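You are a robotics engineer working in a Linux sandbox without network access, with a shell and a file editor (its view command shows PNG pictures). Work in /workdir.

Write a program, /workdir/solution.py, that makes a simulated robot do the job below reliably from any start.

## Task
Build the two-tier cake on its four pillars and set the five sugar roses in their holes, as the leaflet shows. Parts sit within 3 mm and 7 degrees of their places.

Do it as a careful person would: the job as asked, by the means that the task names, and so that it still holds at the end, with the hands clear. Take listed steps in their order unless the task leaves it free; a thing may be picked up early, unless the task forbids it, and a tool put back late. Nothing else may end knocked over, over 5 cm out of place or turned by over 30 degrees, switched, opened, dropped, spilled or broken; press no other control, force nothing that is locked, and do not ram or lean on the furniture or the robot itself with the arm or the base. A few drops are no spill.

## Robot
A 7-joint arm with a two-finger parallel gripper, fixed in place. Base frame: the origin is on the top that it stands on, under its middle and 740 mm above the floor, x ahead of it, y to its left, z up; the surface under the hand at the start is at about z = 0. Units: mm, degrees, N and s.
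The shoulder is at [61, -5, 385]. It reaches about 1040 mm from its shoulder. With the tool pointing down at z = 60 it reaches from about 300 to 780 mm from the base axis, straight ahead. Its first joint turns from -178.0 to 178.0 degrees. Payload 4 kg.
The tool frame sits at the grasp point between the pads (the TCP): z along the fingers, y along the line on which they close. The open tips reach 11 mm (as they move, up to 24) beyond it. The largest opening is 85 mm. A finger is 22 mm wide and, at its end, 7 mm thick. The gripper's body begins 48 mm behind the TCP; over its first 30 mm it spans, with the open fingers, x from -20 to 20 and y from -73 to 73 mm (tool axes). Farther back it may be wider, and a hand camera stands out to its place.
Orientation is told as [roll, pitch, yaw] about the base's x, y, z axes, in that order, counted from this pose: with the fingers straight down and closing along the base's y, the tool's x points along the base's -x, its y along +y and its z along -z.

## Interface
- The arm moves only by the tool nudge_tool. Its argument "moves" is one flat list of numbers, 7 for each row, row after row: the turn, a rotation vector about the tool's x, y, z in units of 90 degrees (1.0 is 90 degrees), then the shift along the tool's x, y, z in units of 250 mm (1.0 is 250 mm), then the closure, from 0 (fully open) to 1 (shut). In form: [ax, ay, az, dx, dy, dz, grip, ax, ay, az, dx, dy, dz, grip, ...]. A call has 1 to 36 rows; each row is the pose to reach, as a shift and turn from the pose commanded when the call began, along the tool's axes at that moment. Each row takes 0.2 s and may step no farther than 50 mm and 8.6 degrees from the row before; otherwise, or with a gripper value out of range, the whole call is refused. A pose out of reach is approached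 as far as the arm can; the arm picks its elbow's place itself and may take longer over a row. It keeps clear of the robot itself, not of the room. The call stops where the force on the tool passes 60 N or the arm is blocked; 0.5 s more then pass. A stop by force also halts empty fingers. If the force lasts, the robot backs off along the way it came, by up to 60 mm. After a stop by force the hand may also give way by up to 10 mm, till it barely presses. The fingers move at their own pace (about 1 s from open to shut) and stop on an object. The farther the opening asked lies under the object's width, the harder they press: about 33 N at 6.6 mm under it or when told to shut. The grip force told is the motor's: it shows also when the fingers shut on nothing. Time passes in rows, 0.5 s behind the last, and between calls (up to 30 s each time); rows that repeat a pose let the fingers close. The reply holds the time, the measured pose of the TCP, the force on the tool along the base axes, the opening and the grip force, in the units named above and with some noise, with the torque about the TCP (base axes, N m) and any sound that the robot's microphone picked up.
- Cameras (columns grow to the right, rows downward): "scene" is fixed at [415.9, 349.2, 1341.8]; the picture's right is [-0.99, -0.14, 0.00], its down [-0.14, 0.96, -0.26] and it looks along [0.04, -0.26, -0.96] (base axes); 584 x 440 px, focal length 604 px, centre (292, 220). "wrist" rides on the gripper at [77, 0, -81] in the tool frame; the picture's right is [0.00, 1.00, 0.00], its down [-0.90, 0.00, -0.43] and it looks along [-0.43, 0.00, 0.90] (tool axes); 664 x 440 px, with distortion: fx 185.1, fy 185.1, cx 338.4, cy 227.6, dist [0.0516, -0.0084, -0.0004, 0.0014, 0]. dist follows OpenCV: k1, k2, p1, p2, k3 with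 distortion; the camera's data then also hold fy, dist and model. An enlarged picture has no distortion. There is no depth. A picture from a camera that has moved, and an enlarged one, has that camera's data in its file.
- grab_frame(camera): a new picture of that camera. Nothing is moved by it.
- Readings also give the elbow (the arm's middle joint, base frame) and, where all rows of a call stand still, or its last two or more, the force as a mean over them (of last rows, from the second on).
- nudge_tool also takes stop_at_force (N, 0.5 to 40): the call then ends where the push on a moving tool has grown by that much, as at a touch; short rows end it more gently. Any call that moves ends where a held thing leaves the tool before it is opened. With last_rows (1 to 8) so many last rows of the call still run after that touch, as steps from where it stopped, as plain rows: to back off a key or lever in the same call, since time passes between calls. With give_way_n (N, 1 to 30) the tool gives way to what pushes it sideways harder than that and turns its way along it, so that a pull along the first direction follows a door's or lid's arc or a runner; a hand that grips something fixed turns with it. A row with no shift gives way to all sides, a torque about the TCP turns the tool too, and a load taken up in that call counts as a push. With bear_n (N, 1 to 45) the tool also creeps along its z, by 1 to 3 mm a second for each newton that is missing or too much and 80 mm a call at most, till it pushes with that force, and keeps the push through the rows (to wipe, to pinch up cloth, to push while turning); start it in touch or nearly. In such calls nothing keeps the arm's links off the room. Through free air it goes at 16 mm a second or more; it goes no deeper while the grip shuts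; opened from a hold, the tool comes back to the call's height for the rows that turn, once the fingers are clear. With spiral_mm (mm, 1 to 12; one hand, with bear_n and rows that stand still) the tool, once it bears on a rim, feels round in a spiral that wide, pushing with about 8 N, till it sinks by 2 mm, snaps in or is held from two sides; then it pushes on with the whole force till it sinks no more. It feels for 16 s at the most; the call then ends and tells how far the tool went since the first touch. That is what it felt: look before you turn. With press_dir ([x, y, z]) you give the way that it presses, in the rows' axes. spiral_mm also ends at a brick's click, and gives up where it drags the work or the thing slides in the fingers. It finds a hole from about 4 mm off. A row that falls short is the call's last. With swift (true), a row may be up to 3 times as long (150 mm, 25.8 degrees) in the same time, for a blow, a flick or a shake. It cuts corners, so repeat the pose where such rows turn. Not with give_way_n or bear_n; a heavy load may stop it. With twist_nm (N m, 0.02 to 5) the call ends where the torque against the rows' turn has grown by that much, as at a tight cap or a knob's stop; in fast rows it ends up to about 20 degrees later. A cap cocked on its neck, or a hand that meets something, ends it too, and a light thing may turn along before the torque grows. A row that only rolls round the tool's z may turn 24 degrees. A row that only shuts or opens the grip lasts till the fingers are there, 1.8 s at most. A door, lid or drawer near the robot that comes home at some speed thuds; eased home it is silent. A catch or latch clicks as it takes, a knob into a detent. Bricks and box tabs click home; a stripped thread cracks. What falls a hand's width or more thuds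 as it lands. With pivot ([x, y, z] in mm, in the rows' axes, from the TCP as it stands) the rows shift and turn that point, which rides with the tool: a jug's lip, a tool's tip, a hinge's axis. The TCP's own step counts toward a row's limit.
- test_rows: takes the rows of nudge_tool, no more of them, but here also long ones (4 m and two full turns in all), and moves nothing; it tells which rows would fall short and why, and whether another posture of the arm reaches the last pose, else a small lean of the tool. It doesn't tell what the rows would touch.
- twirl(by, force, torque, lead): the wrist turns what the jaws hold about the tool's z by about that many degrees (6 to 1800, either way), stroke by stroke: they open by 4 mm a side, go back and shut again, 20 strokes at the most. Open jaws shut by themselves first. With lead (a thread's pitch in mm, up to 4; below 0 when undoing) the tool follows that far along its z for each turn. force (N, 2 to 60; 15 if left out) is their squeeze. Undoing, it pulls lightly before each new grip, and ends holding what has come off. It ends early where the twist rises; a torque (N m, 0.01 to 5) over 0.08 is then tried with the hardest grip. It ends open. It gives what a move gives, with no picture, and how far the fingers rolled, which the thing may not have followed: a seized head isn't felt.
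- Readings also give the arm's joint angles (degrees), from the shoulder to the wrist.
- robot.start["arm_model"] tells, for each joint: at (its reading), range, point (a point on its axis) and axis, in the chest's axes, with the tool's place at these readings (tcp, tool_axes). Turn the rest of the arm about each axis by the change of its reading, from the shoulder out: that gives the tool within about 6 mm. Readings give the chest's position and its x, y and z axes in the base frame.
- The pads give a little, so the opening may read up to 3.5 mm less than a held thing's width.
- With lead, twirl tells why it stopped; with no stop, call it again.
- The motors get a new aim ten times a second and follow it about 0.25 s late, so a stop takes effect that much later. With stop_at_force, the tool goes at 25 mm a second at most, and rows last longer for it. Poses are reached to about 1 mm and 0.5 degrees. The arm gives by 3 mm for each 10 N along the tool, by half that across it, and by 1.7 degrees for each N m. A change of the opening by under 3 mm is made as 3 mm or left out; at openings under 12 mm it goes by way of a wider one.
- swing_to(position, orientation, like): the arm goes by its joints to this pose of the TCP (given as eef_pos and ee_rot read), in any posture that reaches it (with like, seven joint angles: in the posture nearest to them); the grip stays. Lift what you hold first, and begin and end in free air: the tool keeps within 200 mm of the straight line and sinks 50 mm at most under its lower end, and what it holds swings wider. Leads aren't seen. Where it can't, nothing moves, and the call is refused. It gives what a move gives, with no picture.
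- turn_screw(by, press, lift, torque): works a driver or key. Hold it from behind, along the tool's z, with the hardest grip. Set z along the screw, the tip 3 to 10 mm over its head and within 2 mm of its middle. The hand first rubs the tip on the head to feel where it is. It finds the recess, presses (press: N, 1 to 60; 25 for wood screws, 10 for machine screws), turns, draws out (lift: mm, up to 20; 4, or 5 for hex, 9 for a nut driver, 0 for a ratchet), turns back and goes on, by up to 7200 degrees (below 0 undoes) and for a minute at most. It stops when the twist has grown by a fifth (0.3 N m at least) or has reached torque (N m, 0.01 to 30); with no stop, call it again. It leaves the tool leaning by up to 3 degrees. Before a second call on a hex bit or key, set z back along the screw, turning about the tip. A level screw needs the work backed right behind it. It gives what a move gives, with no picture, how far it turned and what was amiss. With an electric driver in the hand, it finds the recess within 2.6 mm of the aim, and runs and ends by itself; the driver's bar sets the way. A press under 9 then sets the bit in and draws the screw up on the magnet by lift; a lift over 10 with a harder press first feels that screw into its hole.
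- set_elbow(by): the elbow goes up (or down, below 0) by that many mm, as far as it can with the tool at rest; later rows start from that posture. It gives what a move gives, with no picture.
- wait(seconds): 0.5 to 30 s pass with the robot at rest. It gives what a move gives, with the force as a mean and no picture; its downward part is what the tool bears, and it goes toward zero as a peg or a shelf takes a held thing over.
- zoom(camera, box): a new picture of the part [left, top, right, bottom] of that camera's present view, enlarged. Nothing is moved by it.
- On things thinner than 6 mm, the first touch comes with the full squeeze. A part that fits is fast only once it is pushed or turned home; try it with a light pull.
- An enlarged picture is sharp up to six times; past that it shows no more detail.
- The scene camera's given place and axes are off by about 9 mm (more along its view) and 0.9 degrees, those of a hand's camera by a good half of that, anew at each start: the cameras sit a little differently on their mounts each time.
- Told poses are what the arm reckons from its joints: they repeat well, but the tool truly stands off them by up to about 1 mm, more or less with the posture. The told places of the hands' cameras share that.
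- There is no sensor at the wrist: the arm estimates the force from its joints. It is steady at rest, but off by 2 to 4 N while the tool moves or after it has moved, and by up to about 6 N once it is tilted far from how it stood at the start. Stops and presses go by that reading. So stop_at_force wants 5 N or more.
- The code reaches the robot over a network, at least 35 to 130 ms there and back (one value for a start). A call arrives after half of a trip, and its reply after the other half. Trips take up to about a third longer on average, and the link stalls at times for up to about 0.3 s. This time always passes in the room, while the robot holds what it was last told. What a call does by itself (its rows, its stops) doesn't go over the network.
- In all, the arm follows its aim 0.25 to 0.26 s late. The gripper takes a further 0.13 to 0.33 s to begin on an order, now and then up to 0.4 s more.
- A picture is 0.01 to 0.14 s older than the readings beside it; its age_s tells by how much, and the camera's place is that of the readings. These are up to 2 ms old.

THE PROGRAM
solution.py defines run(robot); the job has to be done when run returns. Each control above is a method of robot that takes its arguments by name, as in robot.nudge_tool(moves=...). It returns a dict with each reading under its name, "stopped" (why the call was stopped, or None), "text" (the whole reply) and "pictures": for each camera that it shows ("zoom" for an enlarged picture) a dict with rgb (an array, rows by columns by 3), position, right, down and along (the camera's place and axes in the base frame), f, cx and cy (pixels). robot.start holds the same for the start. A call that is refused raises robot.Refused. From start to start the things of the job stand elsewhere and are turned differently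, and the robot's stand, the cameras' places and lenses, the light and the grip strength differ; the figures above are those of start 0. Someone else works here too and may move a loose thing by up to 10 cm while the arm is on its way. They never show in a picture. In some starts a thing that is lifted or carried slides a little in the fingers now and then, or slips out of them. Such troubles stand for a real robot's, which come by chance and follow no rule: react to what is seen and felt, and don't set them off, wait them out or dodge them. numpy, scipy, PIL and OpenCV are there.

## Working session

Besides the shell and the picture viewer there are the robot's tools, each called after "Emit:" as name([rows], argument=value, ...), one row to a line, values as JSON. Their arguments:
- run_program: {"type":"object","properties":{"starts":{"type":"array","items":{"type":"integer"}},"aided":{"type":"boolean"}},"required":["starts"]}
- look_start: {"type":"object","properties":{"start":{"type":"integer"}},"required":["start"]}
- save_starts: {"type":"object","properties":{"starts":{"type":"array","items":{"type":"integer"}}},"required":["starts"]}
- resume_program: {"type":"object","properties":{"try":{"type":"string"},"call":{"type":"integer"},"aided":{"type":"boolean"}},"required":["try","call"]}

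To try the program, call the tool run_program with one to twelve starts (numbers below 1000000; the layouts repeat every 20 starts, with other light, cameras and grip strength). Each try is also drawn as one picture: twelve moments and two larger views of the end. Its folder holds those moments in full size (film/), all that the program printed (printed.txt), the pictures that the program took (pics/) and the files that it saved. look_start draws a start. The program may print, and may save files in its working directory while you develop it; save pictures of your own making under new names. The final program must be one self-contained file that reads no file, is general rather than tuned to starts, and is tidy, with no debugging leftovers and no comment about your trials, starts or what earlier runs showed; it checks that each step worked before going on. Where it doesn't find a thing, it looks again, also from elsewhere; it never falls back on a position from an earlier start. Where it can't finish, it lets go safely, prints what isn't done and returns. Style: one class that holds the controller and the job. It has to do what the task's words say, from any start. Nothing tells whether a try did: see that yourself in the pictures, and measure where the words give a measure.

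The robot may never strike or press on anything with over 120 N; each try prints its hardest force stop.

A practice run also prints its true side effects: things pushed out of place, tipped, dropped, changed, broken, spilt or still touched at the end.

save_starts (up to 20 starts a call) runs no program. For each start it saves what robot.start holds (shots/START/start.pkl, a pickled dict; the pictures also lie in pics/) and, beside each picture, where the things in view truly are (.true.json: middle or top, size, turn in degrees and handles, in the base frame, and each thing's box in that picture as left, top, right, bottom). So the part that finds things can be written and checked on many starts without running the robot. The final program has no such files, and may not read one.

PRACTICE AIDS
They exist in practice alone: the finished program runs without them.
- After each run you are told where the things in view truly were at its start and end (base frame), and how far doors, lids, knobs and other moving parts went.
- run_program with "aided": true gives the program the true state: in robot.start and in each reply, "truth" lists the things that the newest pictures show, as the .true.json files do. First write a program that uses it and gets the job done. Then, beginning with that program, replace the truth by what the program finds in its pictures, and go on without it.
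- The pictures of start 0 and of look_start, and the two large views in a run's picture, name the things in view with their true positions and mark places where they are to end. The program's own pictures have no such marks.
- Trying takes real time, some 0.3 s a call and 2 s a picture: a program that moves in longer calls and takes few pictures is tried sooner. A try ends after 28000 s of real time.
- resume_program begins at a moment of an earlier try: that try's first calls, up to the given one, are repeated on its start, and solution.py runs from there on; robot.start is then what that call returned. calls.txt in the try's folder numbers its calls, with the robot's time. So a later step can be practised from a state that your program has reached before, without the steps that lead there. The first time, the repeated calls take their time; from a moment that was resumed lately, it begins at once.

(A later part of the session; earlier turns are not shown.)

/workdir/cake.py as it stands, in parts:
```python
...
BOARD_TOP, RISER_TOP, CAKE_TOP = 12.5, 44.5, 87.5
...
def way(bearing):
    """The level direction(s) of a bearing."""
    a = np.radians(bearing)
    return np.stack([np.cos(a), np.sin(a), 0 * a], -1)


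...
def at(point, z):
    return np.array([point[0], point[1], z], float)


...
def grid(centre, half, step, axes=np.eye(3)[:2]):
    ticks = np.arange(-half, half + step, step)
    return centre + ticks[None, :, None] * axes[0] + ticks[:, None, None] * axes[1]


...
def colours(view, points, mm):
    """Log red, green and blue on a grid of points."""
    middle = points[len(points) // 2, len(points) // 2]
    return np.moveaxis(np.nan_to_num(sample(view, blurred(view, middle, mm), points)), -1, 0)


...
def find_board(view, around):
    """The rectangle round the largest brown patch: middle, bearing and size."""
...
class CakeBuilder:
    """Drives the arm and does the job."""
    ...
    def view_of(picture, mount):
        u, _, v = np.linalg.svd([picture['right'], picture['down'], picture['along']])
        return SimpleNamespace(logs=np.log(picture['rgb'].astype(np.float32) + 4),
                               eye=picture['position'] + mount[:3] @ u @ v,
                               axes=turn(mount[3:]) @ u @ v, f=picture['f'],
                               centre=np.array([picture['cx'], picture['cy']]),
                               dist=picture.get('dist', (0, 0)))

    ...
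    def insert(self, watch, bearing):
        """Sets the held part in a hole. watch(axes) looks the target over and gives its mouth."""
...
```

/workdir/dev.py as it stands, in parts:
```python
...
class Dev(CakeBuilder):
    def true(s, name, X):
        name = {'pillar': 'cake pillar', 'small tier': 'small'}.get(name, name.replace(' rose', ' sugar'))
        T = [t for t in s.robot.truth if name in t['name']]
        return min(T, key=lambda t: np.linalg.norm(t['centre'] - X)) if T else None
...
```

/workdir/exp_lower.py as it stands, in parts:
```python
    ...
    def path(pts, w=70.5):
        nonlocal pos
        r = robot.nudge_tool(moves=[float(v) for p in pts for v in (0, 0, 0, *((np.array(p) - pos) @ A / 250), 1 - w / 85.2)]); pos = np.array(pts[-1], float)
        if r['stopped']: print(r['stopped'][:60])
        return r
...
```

Emit:
run_program(starts=[160,165,167,171,173,179,182,186,188,194])

```text
start 160: the program ran to its end; ended at 384 s after 299 calls; force stops 0; side effects: none; picture: runs/075_start160/film.png
truly, at the start (base frame, mm): large iced cake middle [422.0, 44.0, 50.0], turned 95.0 degrees; cake pillar middle [588.0, 82.0, 73.0], turned -179.0 degrees; cake pillar middle [590.0, 33.0, 73.0], turned -179.0 degrees; cake pillar middle [591.0, -19.0, 73.0], turned -179.0 degrees; cake pillar middle [591.0, -68.0, 73.0], turned -179.0 degrees; pink sugar rose middle [677.0, 149.0, 39.0], turned -179.0 degrees; pink sugar rose middle [680.0, -16.0, 39.0], turned -179.0 degrees; yellow sugar rose middle [678.0, 94.0, 39.0], turned -179.0 degrees; yellow sugar rose middle [681.0, -71.0, 39.0], turned -179.0 degrees; small iced cake middle [224.0, 30.0, 74.0], turned -179.0 degrees; red sugar rose middle [679.0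, 39.0, 42.0], turned -179.0 degrees
truly, at the end (base frame, mm): large iced cake middle [422.0, 44.0, 50.0], turned 95.0 degrees; pink sugar rose middle [361.0, 38.0, 88.0], turned 94.0 degrees; pink sugar rose middle [483.0, 50.0, 88.0], turned 115.0 degrees; yellow sugar rose middle [416.0, 105.0, 88.0], turned -156.0 degrees; small iced cake middle [420.0, 43.0, 169.0], turned -175.0 degrees; red sugar rose middle [420.0, 43.0, 203.0], turned 136.0 degrees; wooden pastry board middle [429.0, 34.0, 6.0], turned -179.0 degrees; pillar holder middle [590.0, 7.0, 29.0], turned -179.0 degrees; beech riser middle [224.0, 30.0, 28.0], turned -179.0 degrees; rose holder middle [678.0, 39.0, 25.0], turned -179.0 degrees
The cake is built.

start 165: the program ran to its end; ended at 385 s after 298 calls; force stops 0; side effects: none; picture: runs/075_start165/film.png
truly, at the start (base frame, mm): large iced cake middle [444.0, -46.0, 50.0], turned -178.0 degrees; cake pillar middle [601.0, 35.0, 73.0], turned -178.0 degrees; cake pillar middle [604.0, -14.0, 73.0], turned -178.0 degrees; cake pillar middle [606.0, -66.0, 73.0], turned -178.0 degrees; cake pillar middle [607.0, -115.0, 73.0], turned -178.0 degrees; pink sugar rose middle [689.0, 103.0, 39.0], turned -178.0 degrees; pink sugar rose middle [695.0, -62.0, 39.0], turned -178.0 degrees; yellow sugar rose middle [691.0, 48.0, 39.0], turned -178.0 degrees; yellow sugar rose middle [697.0, -117.0, 39.0], turned -178.0 degrees; small iced cake middle [238.0, -23.0, 74.0], turned -178.0 degrees; red sugar rose middle [693.0, -7.0, 42.0], turned -178.0 degrees; pillar holder middle [604.0, -40.0, 29.0], turned -178.0 degrees; wooden pastry board middle [443.0, -16.0, 6.0], turned -178.0 degrees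; rose holder middle [693.0, -7.0, 25.0], turned -178.0 degrees; tiered cake leaflet middle [341.0, -330.0, 133.0], turned -177.0 degrees
truly, at the end (base frame, mm): large iced cake middle [444.0, -46.0, 50.0], turned -178.0 degrees; pink sugar rose middle [382.0, -49.0, 88.0], turned 91.0 degrees; pink sugar rose middle [505.0, -44.0, 88.0], turned 92.0 degrees; yellow sugar rose middle [441.0, 15.0, 88.0], turned -178.0 degrees; small iced cake middle [445.0, -46.0, 169.0], turned -178.0 degrees; red sugar rose middle [444.0, -46.0, 203.0], turned 137.0 degrees; wooden pastry board middle [443.0, -16.0, 6.0], turned -178.0 degrees; pillar holder middle [605.0, -39.0, 29.0], turned -178.0 degrees; beech riser middle [238.0, -22.0, 28.0], turned -178.0 degrees; tiered cake leaflet middle [341.0, -330.0, 133.0], turned -177.0 degrees; rose holder middle [693.0, -7.0, 25.0], turned -178.0 degrees
The cake is built.

start 167: the program ran to its end; ended at 453 s after 335 calls; force stops 0; side effects: none; picture: runs/075_start167/film.png
truly, at the start (base frame, mm): large iced cake middle [488.0, -69.0, 50.0], turned -178.0 degrees; cake pillar middle [645.0, 12.0, 73.0], turned -178.0 degrees; cake pillar middle [648.0, -36.0, 73.0], turned -178.0 degrees; cake pillar middle [650.0, -89.0, 73.0], turned -178.0 degrees; cake pillar middle [651.0, -138.0, 73.0], turned -178.0 degrees; pink sugar rose middle [732.0, 81.0, 39.0], turned -178.0 degrees; pink sugar rose middle [739.0, -84.0, 39.0], turned -178.0 degrees; yellow sugar rose middle [735.0, 26.0, 39.0], turned -178.0 degrees; yellow sugar rose middle [741.0, -139.0, 39.0], turned -178.0 degrees; small iced cake middle [282.0, -47.0, 74.0], turned -178.0 degrees; red sugar rose middle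 [737.0, -29.0, 42.0], turned -178.0 degrees; tiered cake leaflet middle [514.0, -332.0, 133.0], turned -179.0 degrees; pillar holder middle [648.0, -63.0, 29.0], turned -178.0 degrees; wooden pastry board middle [487.0, -39.0, 6.0], turned -178.0 degrees; rose holder middle [737.0, -29.0, 25.0], turned -178.0 degrees
truly, at the end (base frame, mm): large iced cake middle [487.0, -69.0, 50.0], turned -178.0 degrees; pink sugar rose middle [425.0, -71.0, 88.0], turned 92.0 degrees; pink sugar rose middle [549.0, -67.0, 88.0], turned 80.0 degrees; yellow sugar rose middle [485.0, -7.0, 88.0], turned -179.0 degrees; small iced cake middle [488.0, -69.0, 169.0], turned -177.0 degrees; red sugar rose middle [488.0, -70.0, 203.0], turned 137.0 degrees; wooden pastry board middle [487.0, -39.0, 6.0], turned -178.0 degrees; pillar holder middle [648.0, -63.0, 29.0], turned -178.0 degrees; tiered cake leaflet middle [514.0, -332.0, 133.0], turned -179.0 degrees; beech riser middle [282.0, -47.0, 28.0], turned -178.0 degrees; rose holder middle [735.0, -29.0, 25.0], turned -178.0 degrees
The cake is built.

start 171: the program ran to its end; ended at 383 s after 301 calls; force stops 0; side effects: none; picture: runs/075_start171/film.png
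truly, at the start (base frame, mm): large iced cake middle [350.0, 273.0, 50.0], turned -130.0 degrees; cake pillar middle [396.0, 444.0, 73.0], turned -130.0 degrees; cake pillar middle [434.0, 413.0, 73.0], turned -130.0 degrees; cake pillar middle [474.0, 379.0, 73.0], turned -130.0 degrees; cake pillar middle [511.0, 347.0, 73.0], turned -130.0 degrees; pink sugar rose middle [404.0, 554.0, 39.0], turned -130.0 degrees; pink sugar rose middle [530.0, 448.0, 39.0], turned -130.0 degrees; yellow sugar rose middle [446.0, 519.0, 39.0], turned -130.0 degrees; yellow sugar rose middle [572.0, 413.0, 39.0], turned -130.0 degrees; small iced cake middle [195.0, 136.0, 74.0], turned -130.0 degrees; red sugar rose middle [488.0, 484.0, 42.0], turned -130.0 degrees; pillar holder middle [453.0, 395.0, 29.0], turned -130.0 degrees; wooden pastry board middle [327.0, 292.0, 6.0], turned -130.0 degrees; rose holder middle [488.0, 484.0, 25.0], turned -130.0 degrees; beech riser middle [195.0, 136.0, 28.0], turned -130.0 degrees
truly, at the end (base frame, mm): large iced cake middle [350.0, 272.0, 50.0], turned -130.0 degrees; cake pillar middle [314.0, 270.0, 92.0], turned 72.0 degrees; cake pillar middle [353.0, 237.0, 92.0], turned -177.0 degrees; cake pillar middle [347.0, 308.0, 92.0], turned -175.0 degrees; pink sugar rose middle [310.0, 225.0, 88.0], turned 139.0 degrees; pink sugar rose middle [389.0, 319.0, 88.0], turned 139.0 degrees; yellow sugar rose middle [302.0, 312.0, 88.0], turned -152.0 degrees; small iced cake middle [349.0, 273.0, 169.0], turned -130.0 degrees; red sugar rose middle [349.0, 273.0, 203.0], turned -176.0 degrees; wooden pastry board middle [327.0, 292.0, 6.0], turned -130.0 degrees; pillar holder middle [454.0, 396.0, 29.0], turned -130.0 degrees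; beech riser middle [195.0, 136.0, 28.0], turned -130.0 degrees; tiered cake leaflet middle [563.0, 65.0, 133.0], turned -138.0 degrees; rose holder middle [487.0, 483.0, 25.0], turned -130.0 degrees
The cake is built.

start 173: the program ran to its end; ended at 390 s after 299 calls; force stops 0; side effects: none; picture: runs/075_start173/film.png
truly, at the start (base frame, mm): large iced cake middle [420.0, 47.0, 50.0], turned -87.0 degrees; cake pillar middle [600.0, 43.0, 73.0], turned 180.0 degrees; cake pillar middle [601.0, -6.0, 73.0], turned 180.0 degrees; cake pillar middle [600.0, -58.0, 73.0], turned 180.0 degrees; cake pillar middle [599.0, -107.0, 73.0], turned 180.0 degrees; pink sugar rose middle [690.0, 108.0, 39.0], turned 180.0 degrees; pink sugar rose middle [689.0, -57.0, 39.0], turned 180.0 degrees; yellow sugar rose middle [690.0, 53.0, 39.0], turned 180.0 degrees; yellow sugar rose middle [689.0, -112.0, 39.0], turned 180.0 degrees; small iced cake middle [234.0, 0.0, 74.0], turned 180.0 degrees; red sugar rose middle [689.0, -2.0, 42.0], turned 180.0 degrees; tiered cake leaflet middle [618.0, -313.0, 133.0], turned -175.0 degrees
truly, at the end (base frame, mm): large iced cake middle [419.0, 47.0, 50.0], turned -87.0 degrees; pink sugar rose middle [358.0, 44.0, 88.0], turned 92.0 degrees; pink sugar rose middle [481.0, 51.0, 88.0], turned 93.0 degrees; yellow sugar rose middle [416.0, 109.0, 88.0], turned -178.0 degrees; small iced cake middle [419.0, 47.0, 169.0], turned -176.0 degrees; red sugar rose middle [418.0, 47.0, 203.0], turned 135.0 degrees; wooden pastry board middle [439.0, -1.0, 6.0], turned 180.0 degrees; beech riser middle [234.0, 0.0, 28.0], turned 180.0 degrees; pillar holder middle [600.0, -31.0, 29.0],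 turned 179.0 degrees; rose holder middle [690.0, -2.0, 25.0], turned 180.0 degrees
The cake is built.

start 179: the program ran to its end; ended at 42 s after 27 calls; force stops 0; side effects: none; picture: runs/075_start179/film.png
truly, at the start (base frame, mm): large iced cake middle [368.0, 303.0, 50.0], turned -130.0 degrees; cake pillar middle [414.0, 473.0, 73.0], turned -130.0 degrees; cake pillar middle [452.0, 443.0, 73.0], turned -130.0 degrees; cake pillar middle [492.0, 409.0, 73.0], turned -130.0 degrees; cake pillar middle [529.0, 376.0, 73.0], turned -130.0 degrees; pink sugar rose middle [423.0, 584.0, 39.0], turned -130.0 degrees; pink sugar rose middle [549.0, 477.0, 39.0], turned -130.0 degrees; yellow sugar rose middle [465.0, 549.0, 39.0], turned -130.0 degrees; yellow sugar rose middle [591.0, 442.0, 39.0], turned -130.0 degrees; small iced cake middle [212.0, 166.0, 74.0], turned -130.0 degrees; red sugar rose middle [507.0, 513.0, 42.0], turned -130.0 degrees; tiered cake leaflet middle [604.0, 137.0, 133.0], turned -132.0 degrees
truly, at the end (base frame, mm): large iced cake middle [368.0, 303.0, 50.0], turned -130.0 degrees; cake pillar middle [414.0, 473.0, 73.0], turned -130.0 degrees; cake pillar middle [452.0, 443.0, 73.0], turned -130.0 degrees; cake pillar middle [492.0, 409.0, 73.0], turned -130.0 degrees; cake pillar middle [529.0, 376.0, 73.0], turned -130.0 degrees; pink sugar rose middle [423.0, 584.0, 39.0], turned -130.0 degrees; pink sugar rose middle [549.0, 477.0, 39.0], turned -130.0 degrees; yellow sugar rose middle [465.0, 549.0, 39.0], turned -130.0 degrees; yellow sugar rose middle [591.0, 442.0, 39.0], turned -130.0 degrees; small iced cake middle [212.0, 166.0, 74.0], turned -130.0 degrees; red sugar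 rose middle [507.0, 513.0, 42.0], turned -130.0 degrees
Stopped: the board with the large cake was not found. Not done: finding the cake, calibrating the camera, pillar 1, pillar 2, pillar 3, pillar 4, pink rose 1, pink rose 2, yellow rose 1, yellow rose 2, small tier, red rose.

start 182: the program ran to its end; ended at 387 s after 299 calls; force stops 0; side effects: none; picture: runs/075_start182/film.png
truly, at the start (base frame, mm): large iced cake middle [450.0, 46.0, 50.0], turned 177.0 degrees; cake pillar middle [614.0, 113.0, 73.0], turned 177.0 degrees; cake pillar middle [612.0, 63.0, 73.0], turned 177.0 degrees; cake pillar middle [609.0, 11.0, 73.0], turned 177.0 degrees; cake pillar middle [606.0, -37.0, 73.0], turned 177.0 degrees; pink sugar rose middle [707.0, 173.0, 39.0], turned 177.0 degrees; pink sugar rose middle [698.0, 8.0, 39.0], turned 177.0 degrees; yellow sugar rose middle [704.0, 118.0, 39.0], turned 177.0 degrees; yellow sugar rose middle [696.0, -47.0, 39.0], turned 177.0 degrees; small iced cake middle [247.0, 86.0, 74.0], turned 177.0 degrees; red sugar rose middle [701.0, 63.0, 42.0], turned 177.0 degrees; wooden pastry board middle [451.0, 76.0, 6.0], turned 177.0 degrees; pillar holder middle [610.0, 38.0, 29.0], turned 177.0 degrees; rose holder middle [701.0, 63.0, 25.0], turned 177.0 degrees; tiered cake leaflet middle [501.0, -243.0, 133.0], turned 175.0 degrees
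truly, at the end (base frame, mm): large iced cake middle [450.0, 46.0, 50.0], turned 177.0 degrees; pink sugar rose middle [511.0, 43.0, 88.0], turned 87.0 degrees; yellow sugar rose middle [453.0, 107.0, 88.0], turned 176.0 degrees; small iced cake middle [450.0, 45.0, 169.0], turned 178.0 degrees; red sugar rose middle [450.0, 45.0, 203.0], turned 132.0 degrees; wooden pastry board middle [451.0, 76.0, 6.0], turned 177.0 degrees; pillar holder middle [610.0, 37.0, 29.0], turned 177.0 degrees; beech riser middle [247.0, 86.0, 28.0], turned 177.0 degrees; tiered cake leaflet middle [501.0, -243.0, 133.0], turned 175.0 degrees; rose holder middle [700.0, 63.0, 25.0], turned 177.0 degrees
The cake is built.

start 186: the program ran to its end; ended at 396 s after 298 calls; force stops 0; side effects: none; picture: runs/075_start186/film.png
truly, at the start (base frame, mm): large iced cake middle [426.0, -27.0, 50.0], turned 101.0 degrees; cake pillar middle [603.0, 85.0, 73.0], turned 178.0 degrees; cake pillar middle [602.0, 36.0, 73.0], turned 178.0 degrees; cake pillar middle [600.0, -16.0, 73.0], turned 178.0 degrees; cake pillar middle [598.0, -65.0, 73.0], turned 178.0 degrees; pink sugar rose middle [695.0, 147.0, 39.0], turned 178.0 degrees; pink sugar rose middle [689.0, -18.0, 39.0], turned 178.0 degrees; yellow sugar rose middle [693.0, 92.0, 39.0], turned 178.0 degrees; yellow sugar rose middle [687.0, -73.0, 39.0], turned 178.0 degrees; small iced cake middle [237.0, 53.0, 74.0], turned 178.0 degrees; red sugar rose middle [691.0, 37.0, 42.0], turned 178.0 degrees; wooden pastry board middle [441.0, 46.0, 6.0], turned 178.0 degrees; pillar holder middle [600.0, 10.0, 29.0], turned 178.0 degrees; rose holder middle [691.0, 37.0, 25.0], turned 178.0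 degrees; beech riser middle [237.0, 53.0, 28.0], turned 178.0 degrees
truly, at the end (base frame, mm): large iced cake middle [426.0, -27.0, 50.0], turned 101.0 degrees; pink sugar rose middle [486.0, -16.0, 88.0], turned 101.0 degrees; yellow sugar rose middle [414.0, 33.0, 88.0], turned -169.0 degrees; small iced cake middle [425.0, -27.0, 169.0], turned -169.0 degrees; red sugar rose middle [424.0, -27.0, 203.0], turned 133.0 degrees; wooden pastry board middle [441.0, 46.0, 6.0], turned 178.0 degrees; pillar holder middle [601.0, 10.0, 29.0], turned 178.0 degrees; beech riser middle [236.0, 53.0, 28.0], turned 178.0 degrees; tiered cake leaflet middle [556.0, -299.0, 133.0], turned -176.0 degrees; rose holder middle [691.0, 37.0, 25.0], turned 178.0 degrees
The cake is built.

start 188: the program ran to its end; ended at 394 s after 301 calls; force stops 0; side effects: none; picture: runs/075_start188/film.png
truly, at the start (base frame, mm): large iced cake middle [446.0, 27.0, 50.0], turned 180.0 degrees; cake pillar middle [607.0, 101.0, 73.0], turned 180.0 degrees; cake pillar middle [608.0, 52.0, 73.0], turned 180.0 degrees; cake pillar middle [607.0, 0.0, 73.0], turned 180.0 degrees; cake pillar middle [606.0, -49.0, 73.0], turned 180.0 degrees; pink sugar rose middle [697.0, 166.0, 39.0], turned 180.0 degrees; pink sugar rose middle [696.0, 1.0, 39.0], turned 180.0 degrees; yellow sugar rose middle [697.0, 111.0, 39.0], turned 180.0 degrees; yellow sugar rose middle [696.0, -54.0, 39.0], turned 180.0 degrees; small iced cake middle [241.0, 59.0, 74.0], turned 180.0 degrees; red sugar rose middle [696.0, 56.0, 42.0], turned 180.0 degrees; tiered cake leaflet middle [387.0, -235.0, 133.0], turned 177.0 degrees; pillar holder middle [606.0, 26.0, 29.0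], turned 180.0 degrees; wooden pastry board middle [446.0, 57.0, 6.0], turned 180.0 degrees; rose holder middle [696.0, 56.0, 25.0], turned 180.0 degrees; beech riser middle [241.0, 59.0, 28.0], turned 180.0 degrees
truly, at the end (base frame, mm): large iced cake middle [446.0, 27.0, 50.0], turned 180.0 degrees; cake pillar middle [420.0, 53.0, 92.0], turned 44.0 degrees; cake pillar middle [472.0, 52.0, 92.0], turned 129.0 degrees; cake pillar middle [471.0, 1.0, 92.0], turned 44.0 degrees; pink sugar rose middle [508.0, 27.0, 88.0], turned 90.0 degrees; yellow sugar rose middle [447.0, 88.0, 88.0], turned -163.0 degrees; small iced cake middle [445.0, 27.0, 169.0], turned 179.0 degrees; red sugar rose middle [445.0, 27.0, 203.0], turned 140.0 degrees; wooden pastry board middle [446.0, 57.0, 6.0], turned 180.0 degrees; pillar holder middle [608.0, 26.0, 29.0], turned 180.0 degrees; tiered cake leaflet middle [387.0, -235.0, 133.0], turned 177.0 degrees; beech riser middle [241.0, 59.0, 28.0], turned 180.0 degrees; rose holder middle [697.0, 56.0, 25.0], turned 180.0 degrees
The cake is built.

start 194: the program ran to its end; ended at 400 s after 300 calls; force stops 0; side effects: none; picture: runs/075_start194/film.png
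truly, at the start (base frame, mm): large iced cake middle [444.0, 35.0, 50.0], turned -178.0 degrees; cake pillar middle [601.0, 116.0, 73.0], turned -178.0 degrees; cake pillar middle [604.0, 67.0, 73.0], turned -178.0 degrees; cake pillar middle [606.0, 15.0, 73.0], turned -178.0 degrees; cake pillar middle [607.0, -33.0, 73.0], turned -178.0 degrees; pink sugar rose middle [688.0, 185.0, 39.0], turned -178.0 degrees; pink sugar rose middle [695.0, 20.0, 39.0], turned -178.0 degrees; yellow sugar rose middle [690.0, 130.0, 39.0], turned -178.0 degrees; yellow sugar rose middle [697.0, -35.0, 39.0], turned -178.0 degrees; small iced cake middle [238.0, 57.0, 74.0], turned -178.0 degrees; red sugar rose middle [693.0, 75.0, 42.0], turned -178.0 degrees; tiered cake leaflet middle [503.0, -256.0, 133.0], turned -178.0 degrees; pillar holder middle [604.0, 42.0, 29.0], turned -178.0 degrees; wooden pastry board middle [443.0, 65.0, 6.0], turned -178.0 degrees; rose holder middle [693.0, 75.0, 25.0], turned -178.0 degrees
truly, at the end (base frame, mm): large iced cake middle [443.0, 35.0, 50.0], turned -178.0 degrees; pink sugar rose middle [382.0, 32.0, 88.0], turned 93.0 degrees; pink sugar rose middle [505.0, 37.0, 88.0], turned 92.0 degrees; yellow sugar rose middle [441.0, 96.0, 88.0], turned -178.0 degrees; small iced cake middle [444.0, 35.0, 169.0], turned -178.0 degrees; red sugar rose middle [443.0, 34.0, 203.0], turned 146.0 degrees; wooden pastry board middle [443.0, 65.0, 6.0], turned -178.0 degrees; pillar holder middle [605.0, 42.0, 29.0], turned -178.0 degrees; beech riser middle [238.0, 56.0, 28.0], turned -178.0 degrees; tiered cake leaflet middle [503.0, -256.0, 133.0], turned -178.0 degrees; rose holder middle [693.0, 75.0, 25.0], turned -178.0 degrees
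The cake is built.
```

```bash
cd /workdir && ls runs/075_start179/pics | grep png; cat mont.py; cat off.py | head -60; sed -n 300,373p cake.py
```

```text
000_scene.png
000_wrist.png
007_wrist.png
012_wrist.png
017_wrist.png
022_wrist.png
030_wrist.png
import sys,cv2,numpy as np
out,nc=sys.argv[1],int(sys.argv[2]); fs=sys.argv[3:]
ims=[cv2.imread(f) for f in fs]
h=max(i.shape[0] for i in ims); w=max(i.shape[1] for i in ims)
ims=[cv2.copyMakeBorder(i,0,h-i.shape[0],0,w-i.shape[1],0) for i in ims]
for i,f in zip(ims,fs): cv2.putText(i,f.split('/')[-1][:-4],(4,14),0,0.5,(0,255,0),1)
while len(ims)%nc: ims.append(ims[0]*0)
cv2.imwrite(out,np.vstack([np.hstack(ims[k:k+nc]) for k in range(0,len(ims),nc)]))
import json,re,pickle,cv2,numpy as np,mi
from cake import *
np.set_printoptions(precision=2,suppress=True,linewidth=200)
def mount(run):
    return np.array(eval(re.search(r'^mount (\[.*?\])',open('runs/%s/log.txt'%run).read(),re.M).group(1)))
def picture(run,k):
    f=mi.pic(run,k); j=json.load(open(f[:-4]+'.json')); j['rgb']=cv2.imread(f)[...,::-1]
    for key in ('position','right','down','along'): j[key]=np.array(j[key])
    return j
def view(run,k): return CakeBuilder.view_of(picture(run,k),mount(run))
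def states(run):
    out=[]; f=open('runs/%s/states.pkl'%run,'rb')
    while True:
        try: out.append(pickle.load(f))
        except EOFError: return out
def draw(v,pts,k=2,txt='',box=None):
    im=cv2.resize((np.nan_to_num(np.exp(v.logs)-4)).clip(0,255).astype(np.uint8)[...,::-1],None,fx=k,fy=k,interpolation=cv2.INTER_CUBIC)
    uv=project(v,pts)*k
    for u in uv: cv2.circle(im,(int(u[0]),int(u[1])),1,(0,220,0),-1)
    if box:
        c=((uv.min(0)+uv.max(0))/2); im=cv2.getRectSubPix(im,box,(float(c[0]),float(c[1])))
    cv2.putText(im,txt,(4,14),0,0.5,(0,255,255),1); return im
    for step, count in ((2, 6), (0.5, 3)):
        found = []
        for rise, tilt in product(step * np.arange(-count, count + 1), repeat=2):
            middle, leaning = head + rise * axis, turn(2 * tilt * jaw) @ axis
            scores = cv2.matchTemplate(petals(view, middle, leaning, jaw, 12 + 6 * step), pattern,
                                       cv2.TM_CCOEFF_NORMED)
            _, score, _, cell = cv2.minMaxLoc(scores)
            ahead, aside = (np.array(cell) - (len(scores) - 1) / 2) * PETAL_STEP
            found.append((score, middle + ahead * np.cross(jaw, leaning) + aside * jaw, leaning))
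        score, head, axis = max(found, key=lambda pose: pose[0])
    return score, head, axis


def scan_pillars(view, around, half, axis=UP):
    """Where a white column along axis stands out from the wood, as (score, tip)."""
    logs = blurred(view, around, 1.2)
    white = 2 * logs[..., 2] - logs[..., 0]
    tips = grid(around, half, 2.5)
    side = unit(np.cross(axis, tips + 80 * axis - view.eye) + 1e-6)
    score = 0
    for h in (54, 66, 78, 90, 100):
        on, left, right = (sample(view, white, tips + h * axis + k * side) for k in (0, -15, 15))
        contrast = np.nan_to_num(on - np.maximum(left, right)).clip(-1, 0.8)
        score = score + (contrast + 0.05 * np.nan_to_num(on)) / 5
    score = cv2.GaussianBlur(score, (0, 0), 1.5)
    peaks = (score == cv2.dilate(score, np.ones((13, 13), np.uint8))) & (score > 0.68)
    return sorted(zip(score[peaks], tips[peaks]), key=lambda peak: -peak[0])


def match_holes(marks, trust):
    """The middle and yaw at which the large cake's holes fall on most of these marks."""
    model = hole_places(0, 0) @ [1, 1j, 0]
    marks = np.reshape(marks, (-1, 3)) @ [1, 1j, 0]
    best, gaps = 2.4, None
    for (p, q), a, b in product(permutations(marks, 2), model[:2], model):
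        if a != b and abs(abs(q - p) - abs(b - a)) < 5:
            laid = p + (model - a) * np.exp(1j * np.angle((q - p) / (b - a)))
            gap = abs(laid[:, None] - marks)
            score = (1 - (gap.min(1) / 7) ** 2).clip(0).sum()
            if score > best:
                best, gaps = score, gap
    if gaps is None:
        return None
    hit = gaps.min(1) < 7
    chosen = gaps.argmin(1)[hit]
    model, marks, trust = model[hit], marks[chosen], np.array(trust)[chosen]
    a, p = np.average(model, weights=trust), np.average(marks, weights=trust)
    spin = np.exp(1j * np.angle(np.vdot(trust * (model - a), marks - p)))
    middle = p - a * spin
    return np.array([middle.real, middle.imag, CAKE_TOP]), np.degrees(np.angle(spin))


def fit_tier(view, foot):
    """The tier's pose near a place. On the pillars it may be tilted or ride high."""
    slack = 3 if foot[2] > CAKE_TOP else 0.1
    return fit(view, TIER_SHAPE, foot, UP, np.diag([2, 2, 0.6 + slack]), slack * np.eye(3)[:2], 30)


def find_feet(view, tier, likely=None):
    """The bearing of one of the tier's four feet, from a picture of its side.

    A foot is a plain patch between two edges. Print behind the feet has edges too, so a
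    likely bearing is given up only for a clearly better one.
    """
    bearings = bearing_of(view.eye - tier.tip) + np.arange(0, 90, 0.5)
    spokes = 36 * way(bearings[:, None] + [-90, 0])
    feet = tier.tip + spokes - (spokes @ tier.axis)[..., None] * UP
    across = unit(np.cross(UP, feet - view.eye))
    image = blurred(view, tier.tip, 0.4)
    edges = np.array([[edge_strength(view, image, feet + side * across + h * UP, 0.6 * across)
                       for h in range(1, 6)] for side in range(-9, 10)]).mean(1)
    score = (edges[0] + edges[-1] - edges[2:-2].max(0)).mean(1) / 2
    if likely is not None:
        score += 0.1 * (abs(wrap(bearings - likely, 90)) < 4)
```

```bash
cd /workdir && python3 mont.py tmp/m.png 3 runs/075_start179/pics/0{00_scene,00_wrist,07_wrist,12_wrist,17_wrist,22_wrist}.png && cat > tmp/b1.py <<'E'
import sys; sys.path.insert(0,'/workdir')
import json,cv2,numpy as np,glob
from cake import *
np.set_printoptions(precision=2,suppress=True)
def load(f):
    j=json.load(open(f[:-4]+'.json')); j['rgb']=cv2.imread(f)[...,::-1]
    for key in ('position','right','down','along'): j[key]=np.array(j[key])
    return CakeBuilder.view_of(j,np.zeros(6))
for f in sorted(glob.glob('runs/075_start179/pics/*.png')):
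    v=load(f); print(f, v.eye, find_board(v,400*way(0)))
E
python3 tmp/b1.py
```

```text
runs/075_start179/pics/000_scene.png [438.4 790.6 835.7] namespace(middle=array([334.42, 337.59,  12.5 ]), size=array([602.78, 330.15]), bearing=48.95754623413086)
runs/075_start179/pics/000_wrist.png [445.4   0.7 431.8] namespace(middle=array([408.3 , 406.05,  12.5 ]), size=array([436.7, 325.1]), bearing=49.60009765625)
runs/075_start179/pics/007_wrist.png [273.8 385.6 422. ] namespace(middle=array([458.36, 460.89,  12.5 ]), size=array([339.14, 266.79]), bearing=137.29060745239258)
runs/075_start179/pics/012_wrist.png [338.4 442.3 422.1] namespace(middle=array([250.47, 217.14,  12.5 ]), size=array([321.58, 316.91]), bearing=138.9451904296875)
runs/075_start179/pics/017_wrist.png [449.5  77.8 422. ] None
runs/075_start179/pics/022_wrist.png [290.4 343.4 422.4] namespace(middle=array([454.32, 455.46,  12.5 ]), size=array([342.12, 291.88]), bearing=136.12330627441406)
runs/075_start179/pics/030_wrist.png [447.9 -72.  424. ] None
```

View /workdir/tmp/m.png

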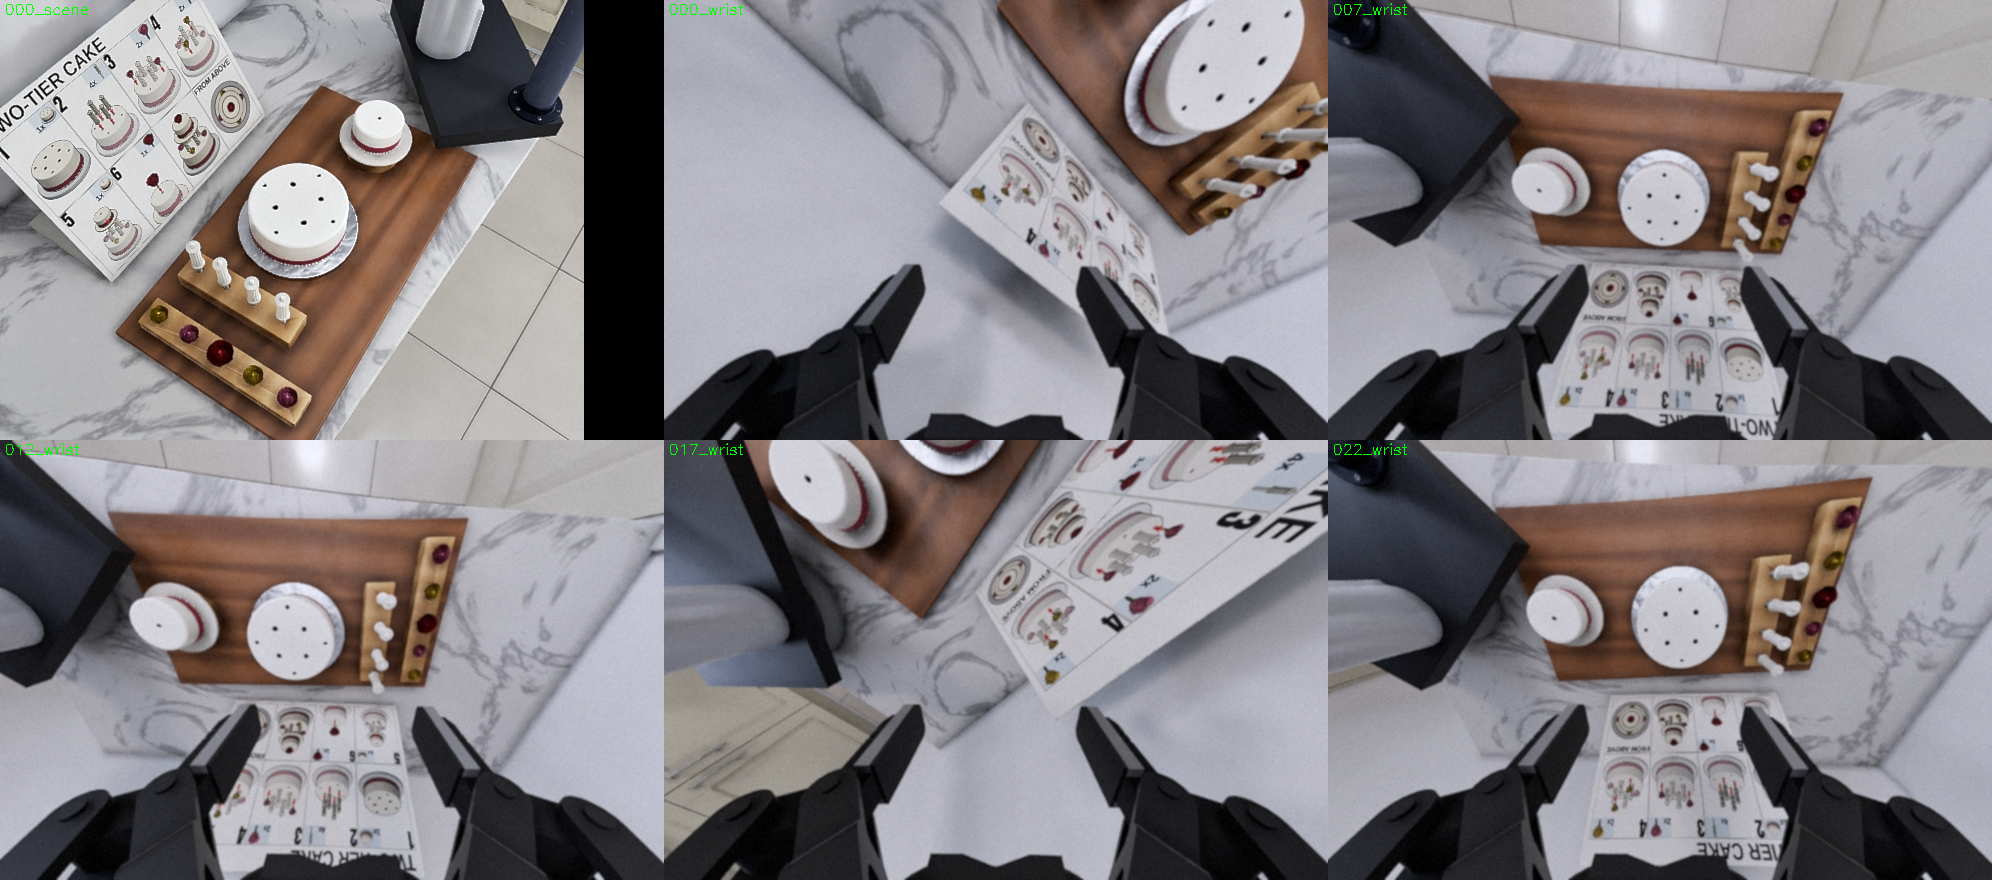

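```bash
cd /workdir && ls shots | sort -n | tr '\n' ' '; echo; ls runs | wc -l; du -sh runs; cat mi.py; nproc; cat e1.py | head -40
```

```text
0 1 2 3 4 5 6 7 8 9 10 11 12 13 14 15 16 17 18 19 
126
3.9G	runs
import sys,glob,cv2,numpy as np
def pic(run,k): return sorted(f for f in glob.glob('runs/%s/pics/*.png'%run) if '/000_' not in f)[int(k)-1]
if __name__=='__main__':
  run,nc,sc=sys.argv[1],int(sys.argv[2]),float(sys.argv[3]); ims=[]
  for k in sys.argv[4:]:
    r=run
    if ':' in k: r,k=k.split(':')
    im=cv2.imread(pic(r,k)); im=cv2.resize(im,None,fx=sc,fy=sc,interpolation=cv2.INTER_AREA if sc<1 else cv2.INTER_CUBIC)
    cv2.putText(im,r[-6:]+' '+k,(4,14),0,0.5,(0,255,0),1); ims.append(im)
  from ds import sheet
  sheet(ims,nc)
2
from off import *
from ds import sheet
ims=[]
for run in '042_start45 043_start42 043_start44 043_start46 043_start48 043_start51'.split():
    L=open('runs/%s/log.txt'%run).read()
    k=int(re.search(r'^pins.*?spot_tier \d+ pic (\d+)',L,re.M|re.S).group(1))-1
    m=re.search(r'^mount \[.*?\] \[(.*?)\] (\S+)',L,re.M); cake=np.array(m.group(1).split(),float); yaw=float(m.group(2))
    v=view(run,k); pts=[]; tips=[]
    for hole in hole_places(cake,yaw)[1::2]:
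        f=fit(v,PILLAR_SHAPE,hole-50*UP+[2,-1,0],UP,2*np.eye(3)[:2],scales=(1.5,1,0.6),weight=lambda p:1.0*(p[:,2]>130))
        tips.append(f.tip); p=outline(PILLAR_SHAPE,f.tip,UP,v.eye)[0]; pts.append(p[p[:,2]>130])
        print(run,(f.tip-hole)[:2],'%.2f'%f.score)
    c,y=match_holes(tips,[1]*4); print('   ->',(c-cake)[:2],wrap(y-yaw,90))
    ims.append(draw(v,np.concatenate(pts)[::3],1.5,run,(440,440)))
sheet(ims,3)
```

Emit:
save_starts(starts=[1000,1001,1002,1003,1004,1005,1006,1007,1008,1009,1010,1011,1012,1013,1014,1015,1016,1017,1018,1019])

```text
shots/1000: start.pkl, pics/000_scene.true.json, pics/000_wrist.true.json
shots/1001: start.pkl, pics/000_scene.true.json, pics/000_wrist.true.json
shots/1002: start.pkl, pics/000_scene.true.json, pics/000_wrist.true.json
shots/1003: start.pkl, pics/000_scene.true.json, pics/000_wrist.true.json
shots/1004: start.pkl, pics/000_scene.true.json, pics/000_wrist.true.json
shots/1005: start.pkl, pics/000_scene.true.json, pics/000_wrist.true.json
shots/1006: start.pkl, pics/000_scene.true.json, pics/000_wrist.true.json
shots/1007: start.pkl, pics/000_scene.true.json, pics/000_wrist.true.json
shots/1008: start.pkl, pics/000_scene.true.json, pics/000_wrist.true.json
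shots/1009: start.pkl, pics/000_scene.true.json, pics/000_wrist.true.json
shots/1010: start.pkl, pics/000_scene.true.json, pics/000_wrist.true.json
shots/1011: start.pkl, pics/000_scene.true.json, pics/000_wrist.true.json
shots/1012: start.pkl, pics/000_scene.true.json, pics/000_wrist.true.json
shots/1013: start.pkl, pics/000_scene.true.json, pics/000_wrist.true.json
shots/1014: start.pkl, pics/000_scene.true.json, pics/000_wrist.true.json
shots/1015: start.pkl, pics/000_scene.true.json, pics/000_wrist.true.json
shots/1016: start.pkl, pics/000_scene.true.json, pics/000_wrist.true.json
shots/1017: start.pkl, pics/000_scene.true.json, pics/000_wrist.true.json
shots/1018: start.pkl, pics/000_scene.true.json, pics/000_wrist.true.json
shots/1019: start.pkl, pics/000_scene.true.json, pics/000_wrist.true.json
```

```bash
cd /workdir && cat > tmp/lib.py <<'E'
import sys; sys.path.insert(0,'/workdir')
import json,cv2,numpy as np,glob,os,re
from cake import *
np.set_printoptions(precision=2,suppress=True,linewidth=200)
def pict(f):
    j=json.load(open(f[:-4]+'.json')); j['rgb']=cv2.imread(f)[...,::-1]
    for key in ('position','right','down','along'): j[key]=np.array(j[key])
    return j
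def load(f): return CakeBuilder.view_of(pict(f),np.zeros(6))
def truth(start):
    T={}
    for f in glob.glob('shots/%d/pics/*.true.json'%(start%20))+glob.glob('shots/%d/pics/*.true.json'%(1000+start%20)):
        j=json.load(open(f))
        for t in (j if isinstance(j,list) else j.get('things',j)): T[(t['name'],tuple(np.round(np.array(t['centre'])/20)))]=t
    return list(T.values())
def thing(start,name): return [t for t in truth(start) if name in t['name']]
def runs():
    out={}
    for r in sorted(glob.glob('runs/*_start*')):
        p=sorted(glob.glob(r+'/pics/*_wrist.png'))
        if len(p)>1 and int(os.path.basename(p[1])[:3])<9 and int(r[5:8])>=30: out[int(r.split('start')[1])]=r
    return out
E
cat > tmp/b2.py <<'E'
from lib import *
for s,r in sorted(runs().items()):
    f=sorted(glob.glob(r+'/pics/*_wrist.png'))[1]; v=load(f); c=np.array(thing(s,'large')[0]['centre']); b=thing(s,'board')[0]
    ice=np.median(colours(v,grid(at(c,CAKE_TOP),30,2),1).reshape(3,-1),1)
    y=b['yaw']; P=at(b['centre'],12)-way(y+90)*135+np.arange(-200,200,4)[None,:,None]*way(y)
    w=colours(v,P,1).reshape(3,-1); rg=w[0]-w[1]; rb=w[0]-w[2]
    lum=v.logs.min(-1); top=v.logs[lum>np.percentile(lum,98)]; e=np.median(top,0)
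    bd=find_board(v,c)
    print(s,'ice %.2f rg %.2f rb %.2f'%(ice[1],ice[0]-ice[1],ice[0]-ice[2]),'| top %.2f %.2f'%(e[0]-e[1],e[0]-e[2]),'| wood rg',np.percentile(rg,[5,50]),'rb',np.percentile(rb,[5,50]),bd.size.round() if bd else None)
E
cd /workdir && PYTHONPATH=tmp python3 tmp/b2.py
```

```text
Traceback (most recent call last):
  File "/workdir/tmp/b2.py", line 1, in <module>
    from lib import *
  File "/workdir/tmp/lib.py", line 2, in <module>
    import json,cv2,numpy as np,glob,os,re
ModuleNotFoundError: No module named 'cv2'
```

```bash
cd /workdir && python3 tmp/b2.py
```

```text
42 ice 5.40 rg 0.01 rb 0.01 | top 0.01 0.01 | wood rg [0.34 0.37] rb [0.52 0.58] [617. 334.]Traceback (most recent call last):
  File "/workdir/tmp/b2.py", line 3, in <module>
    f=sorted(glob.glob(r+'/pics/*_wrist.png'))[1]; v=load(f); c=np.array(thing(s,'large')[0]['centre']); b=thing(s,'board')[0]
                                                                                                           ~~~~~~~~~~~~~~~~^^^
IndexError: list index out of range
```

```bash
cd /workdir && cat >> tmp/lib.py <<'E'
def board(start):
    b=thing(start,'board')
    if b: return b[0]
    t=thing(start,'small')[0]; return dict(centre=np.array(t['centre'])-205*way(t['yaw']),yaw=t['yaw'])
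E
sed -i "s/b=thing(s,'board')\[0\]/b=board(s)/" tmp/b2.py; python3 tmp/b2.py
```

```text
42 ice 5.40 rg 0.01 rb 0.01 | top 0.01 0.01 | wood rg [0.34 0.37] rb [0.52 0.58] [617. 334.]
44 ice 5.29 rg 0.03 rb 0.04 | top 0.03 0.06 | wood rg [0.01 0.39] rb [0.   0.63] [600. 328.]
45 ice 5.28 rg 0.03 rb 0.05 | top 0.02 0.04 | wood rg [0.37 0.42] rb [0.59 0.7 ] [595. 327.]
46 ice 5.37 rg 0.02 rb 0.04 | top 0.02 0.04 | wood rg [0.32 0.37] rb [0.5  0.62] [599. 327.]
48 ice 5.43 rg 0.05 rb 0.08 | top 0.05 0.07 | wood rg [0.38 0.43] rb [0.56 0.67] [600. 328.]
51 ice 5.39 rg 0.02 rb 0.07 | top 0.02 0.07 | wood rg [0.36 0.4 ] rb [0.64 0.72] [604. 330.]
53 ice 5.32 rg 0.05 rb 0.07 | top 0.04 0.06 | wood rg [0.03 0.44] rb [0.01 0.79] [599. 327.]
60 ice 5.32 rg 0.06 rb 0.11 | top 0.06 0.09 | wood rg [0.42 0.45] rb [0.73 0.79] [600. 330.]
61 ice 5.38 rg 0.12 rb 0.19 | top 0.12 0.18 | wood rg [0.41 0.47] rb [0.64 0.76] [599. 330.]
63 ice 5.38 rg 0.03 rb 0.06 | top 0.03 0.05 | wood rg [0.33 0.38] rb [0.52 0.65] [603. 331.]
65 ice 5.33 rg 0.09 rb 0.19 | top 0.06 0.12 | wood rg [0.48 0.5 ] rb [0.85 0.92] [583. 322.]
67 ice 5.24 rg -0.00 rb 0.01 | top 0.00 0.04 | wood rg [0.33 0.36] rb [0.56 0.62] [588. 322.]
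69 ice 5.17 rg 0.09 rb 0.21 | top 0.08 0.18 | wood rg [0.48 0.51] rb [0.9  0.98] [616. 341.]
70 ice 5.44 rg 0.02 rb 0.06 | top 0.01 0.05 | wood rg [0.36 0.38] rb [0.63 0.69] [612. 332.]
72 ice 5.28 rg 0.01 rb -0.01 | top 0.00 -0.02 | wood rg [0.17 0.39] rb [0.21 0.63] [591. 325.]
82 ice 5.28 rg 0.01 rb 0.01 | top 0.01 0.00 | wood rg [0.34 0.37] rb [0.51 0.56] [598. 323.]
90 ice 5.41 rg 0.05 rb 0.10 | top 0.05 0.09 | wood rg [0.41 0.44] rb [0.7  0.76] [610. 333.]
99 ice 5.01 rg 0.02 rb 0.02 | top 0.02 0.01 | wood rg [0.34 0.39] rb [0.53 0.61] [595. 325.]
104 ice 5.35 rg -0.01 rb 0.01 | top -0.02 0.01 | wood rg [-0.02  0.31] rb [-0.01  0.59] [605. 333.]
106 ice 5.03 rg 0.09 rb 0.24 | top 0.09 0.26 | wood rg [0.41 0.45] rb [0.82 0.92] [615. 336.]
112 ice 5.37 rg 0.02 rb 0.03 | top 0.02 0.03 | wood rg [0.18 0.41] rb [0.26 0.67] [589. 323.]
113 ice 5.41 rg -0.04 rb -0.06 | top -0.04 -0.06 | wood rg [-0.04  0.29] rb [-0.04  0.44] [572. 308.]
114 ice 5.27 rg 0.02 rb 0.07 | top 0.04 0.10 | wood rg [0.39 0.42] rb [0.71 0.77] [589. 321.]
115 ice 5.19 rg 0.02 rb 0.02 | top 0.03 0.04 | wood rg [0.36 0.41] rb [0.56 0.67] [600. 328.]
116 ice 5.23 rg 0.02 rb 0.05 | top 0.02 0.05 | wood rg [0.38 0.4 ] rb [0.62 0.68] [595. 326.]
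117 ice 5.29 rg 0.02 rb 0.03 | top 0.01 0.02 | wood rg [0.31 0.36] rb [0.5  0.61] [600. 328.]
120 ice 5.43 rg 0.03 rb 0.07 | top 0.03 0.06 | wood rg [0.38 0.4 ] rb [0.64 0.7 ] [599. 326.]
123 ice 5.27 rg 0.07 rb 0.14 | top 0.07 0.17 | wood rg [0.4  0.45] rb [0.67 0.76] [595. 326.]
125 ice 5.31 rg 0.08 rb 0.11 | top 0.07 0.10 | wood rg [0.41 0.44] rb [0.64 0.69] [599. 326.]
127 ice 5.16 rg 0.01 rb 0.06 | top -0.00 0.03 | wood rg [0.4  0.43] rb [0.79 0.87] [602. 330.]
131 ice 5.25 rg 0.05 rb 0.09 | top 0.00 0.00 | wood rg [0.4  0.45] rb [0.7  0.82] [653. 328.]
138 ice 5.24 rg 0.04 rb 0.08 | top 0.04 0.08 | wood rg [0.34 0.39] rb [0.58 0.71] [604. 332.]
139 ice 5.25 rg 0.04 rb 0.06 | top 0.03 0.03 | wood rg [0.37 0.4 ] rb [0.54 0.62] [609. 333.]
149 ice 5.32 rg 0.02 rb 0.05 | top 0.01 0.02 | wood rg [0.41 0.44] rb [0.68 0.73] [594. 326.]
160 ice 5.42 rg 0.04 rb 0.05 | top 0.04 0.06 | wood rg [0.39 0.42] rb [0.58 0.65] [600. 326.]
165 ice 5.18 rg 0.03 rb 0.08 | top 0.04 0.09 | wood rg [0.39 0.41] rb [0.7  0.77] [606. 331.]
167 ice 5.39 rg 0.06 rb 0.12 | top 0.06 0.10 | wood rg [0.41 0.44] rb [0.69 0.75] [597. 328.]
171 ice 5.18 rg 0.04 rb 0.08 | top 0.06 0.11 | wood rg [0.35 0.39] rb [0.52 0.65] [593. 325.]
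173 ice 5.38 rg -0.01 rb 0.01 | top -0.01 0.01 | wood rg [-0.02  0.38] rb [-0.03  0.69] [596. 324.]
179 ice 5.30 rg 0.01 rb -0.03 | top 0.00 -0.03 | wood rg [0.3  0.33] rb [0.45 0.53] [335. 270.]
182 ice 5.37 rg 0.02 rb 0.04 | top 0.01 0.03 | wood rg [0.34 0.36] rb [0.57 0.61] [600. 327.]
186 ice 5.23 rg -0.00 rb 0.00 | top -0.01 -0.03 | wood rg [0.32 0.35] rb [0.52 0.57] [602. 330.]
188 ice 5.20 rg 0.04 rb 0.08 | top 0.04 0.06 | wood rg [0.36 0.39] rb [0.6  0.66] [604. 328.]
194 ice 5.28 rg 0.01 rb 0.05 | top -0.00 0.03 | wood rg [0.42 0.46] rb [0.86 0.94] [618. 338.]
```

```bash
cd /workdir && cat > tmp/b3.py <<'E'
from lib import *
ims=[cv2.resize(cv2.imread('shots/%d/pics/000_scene.png'%s),None,fx=0.55,fy=0.55,interpolation=cv2.INTER_AREA) for s in range(1000,1020)]
cv2.imwrite('tmp/m.png',np.vstack([np.hstack(ims[k:k+5]) for k in range(0,20,5)]))
E
python3 tmp/b3.py
```

```text
(no output)
```

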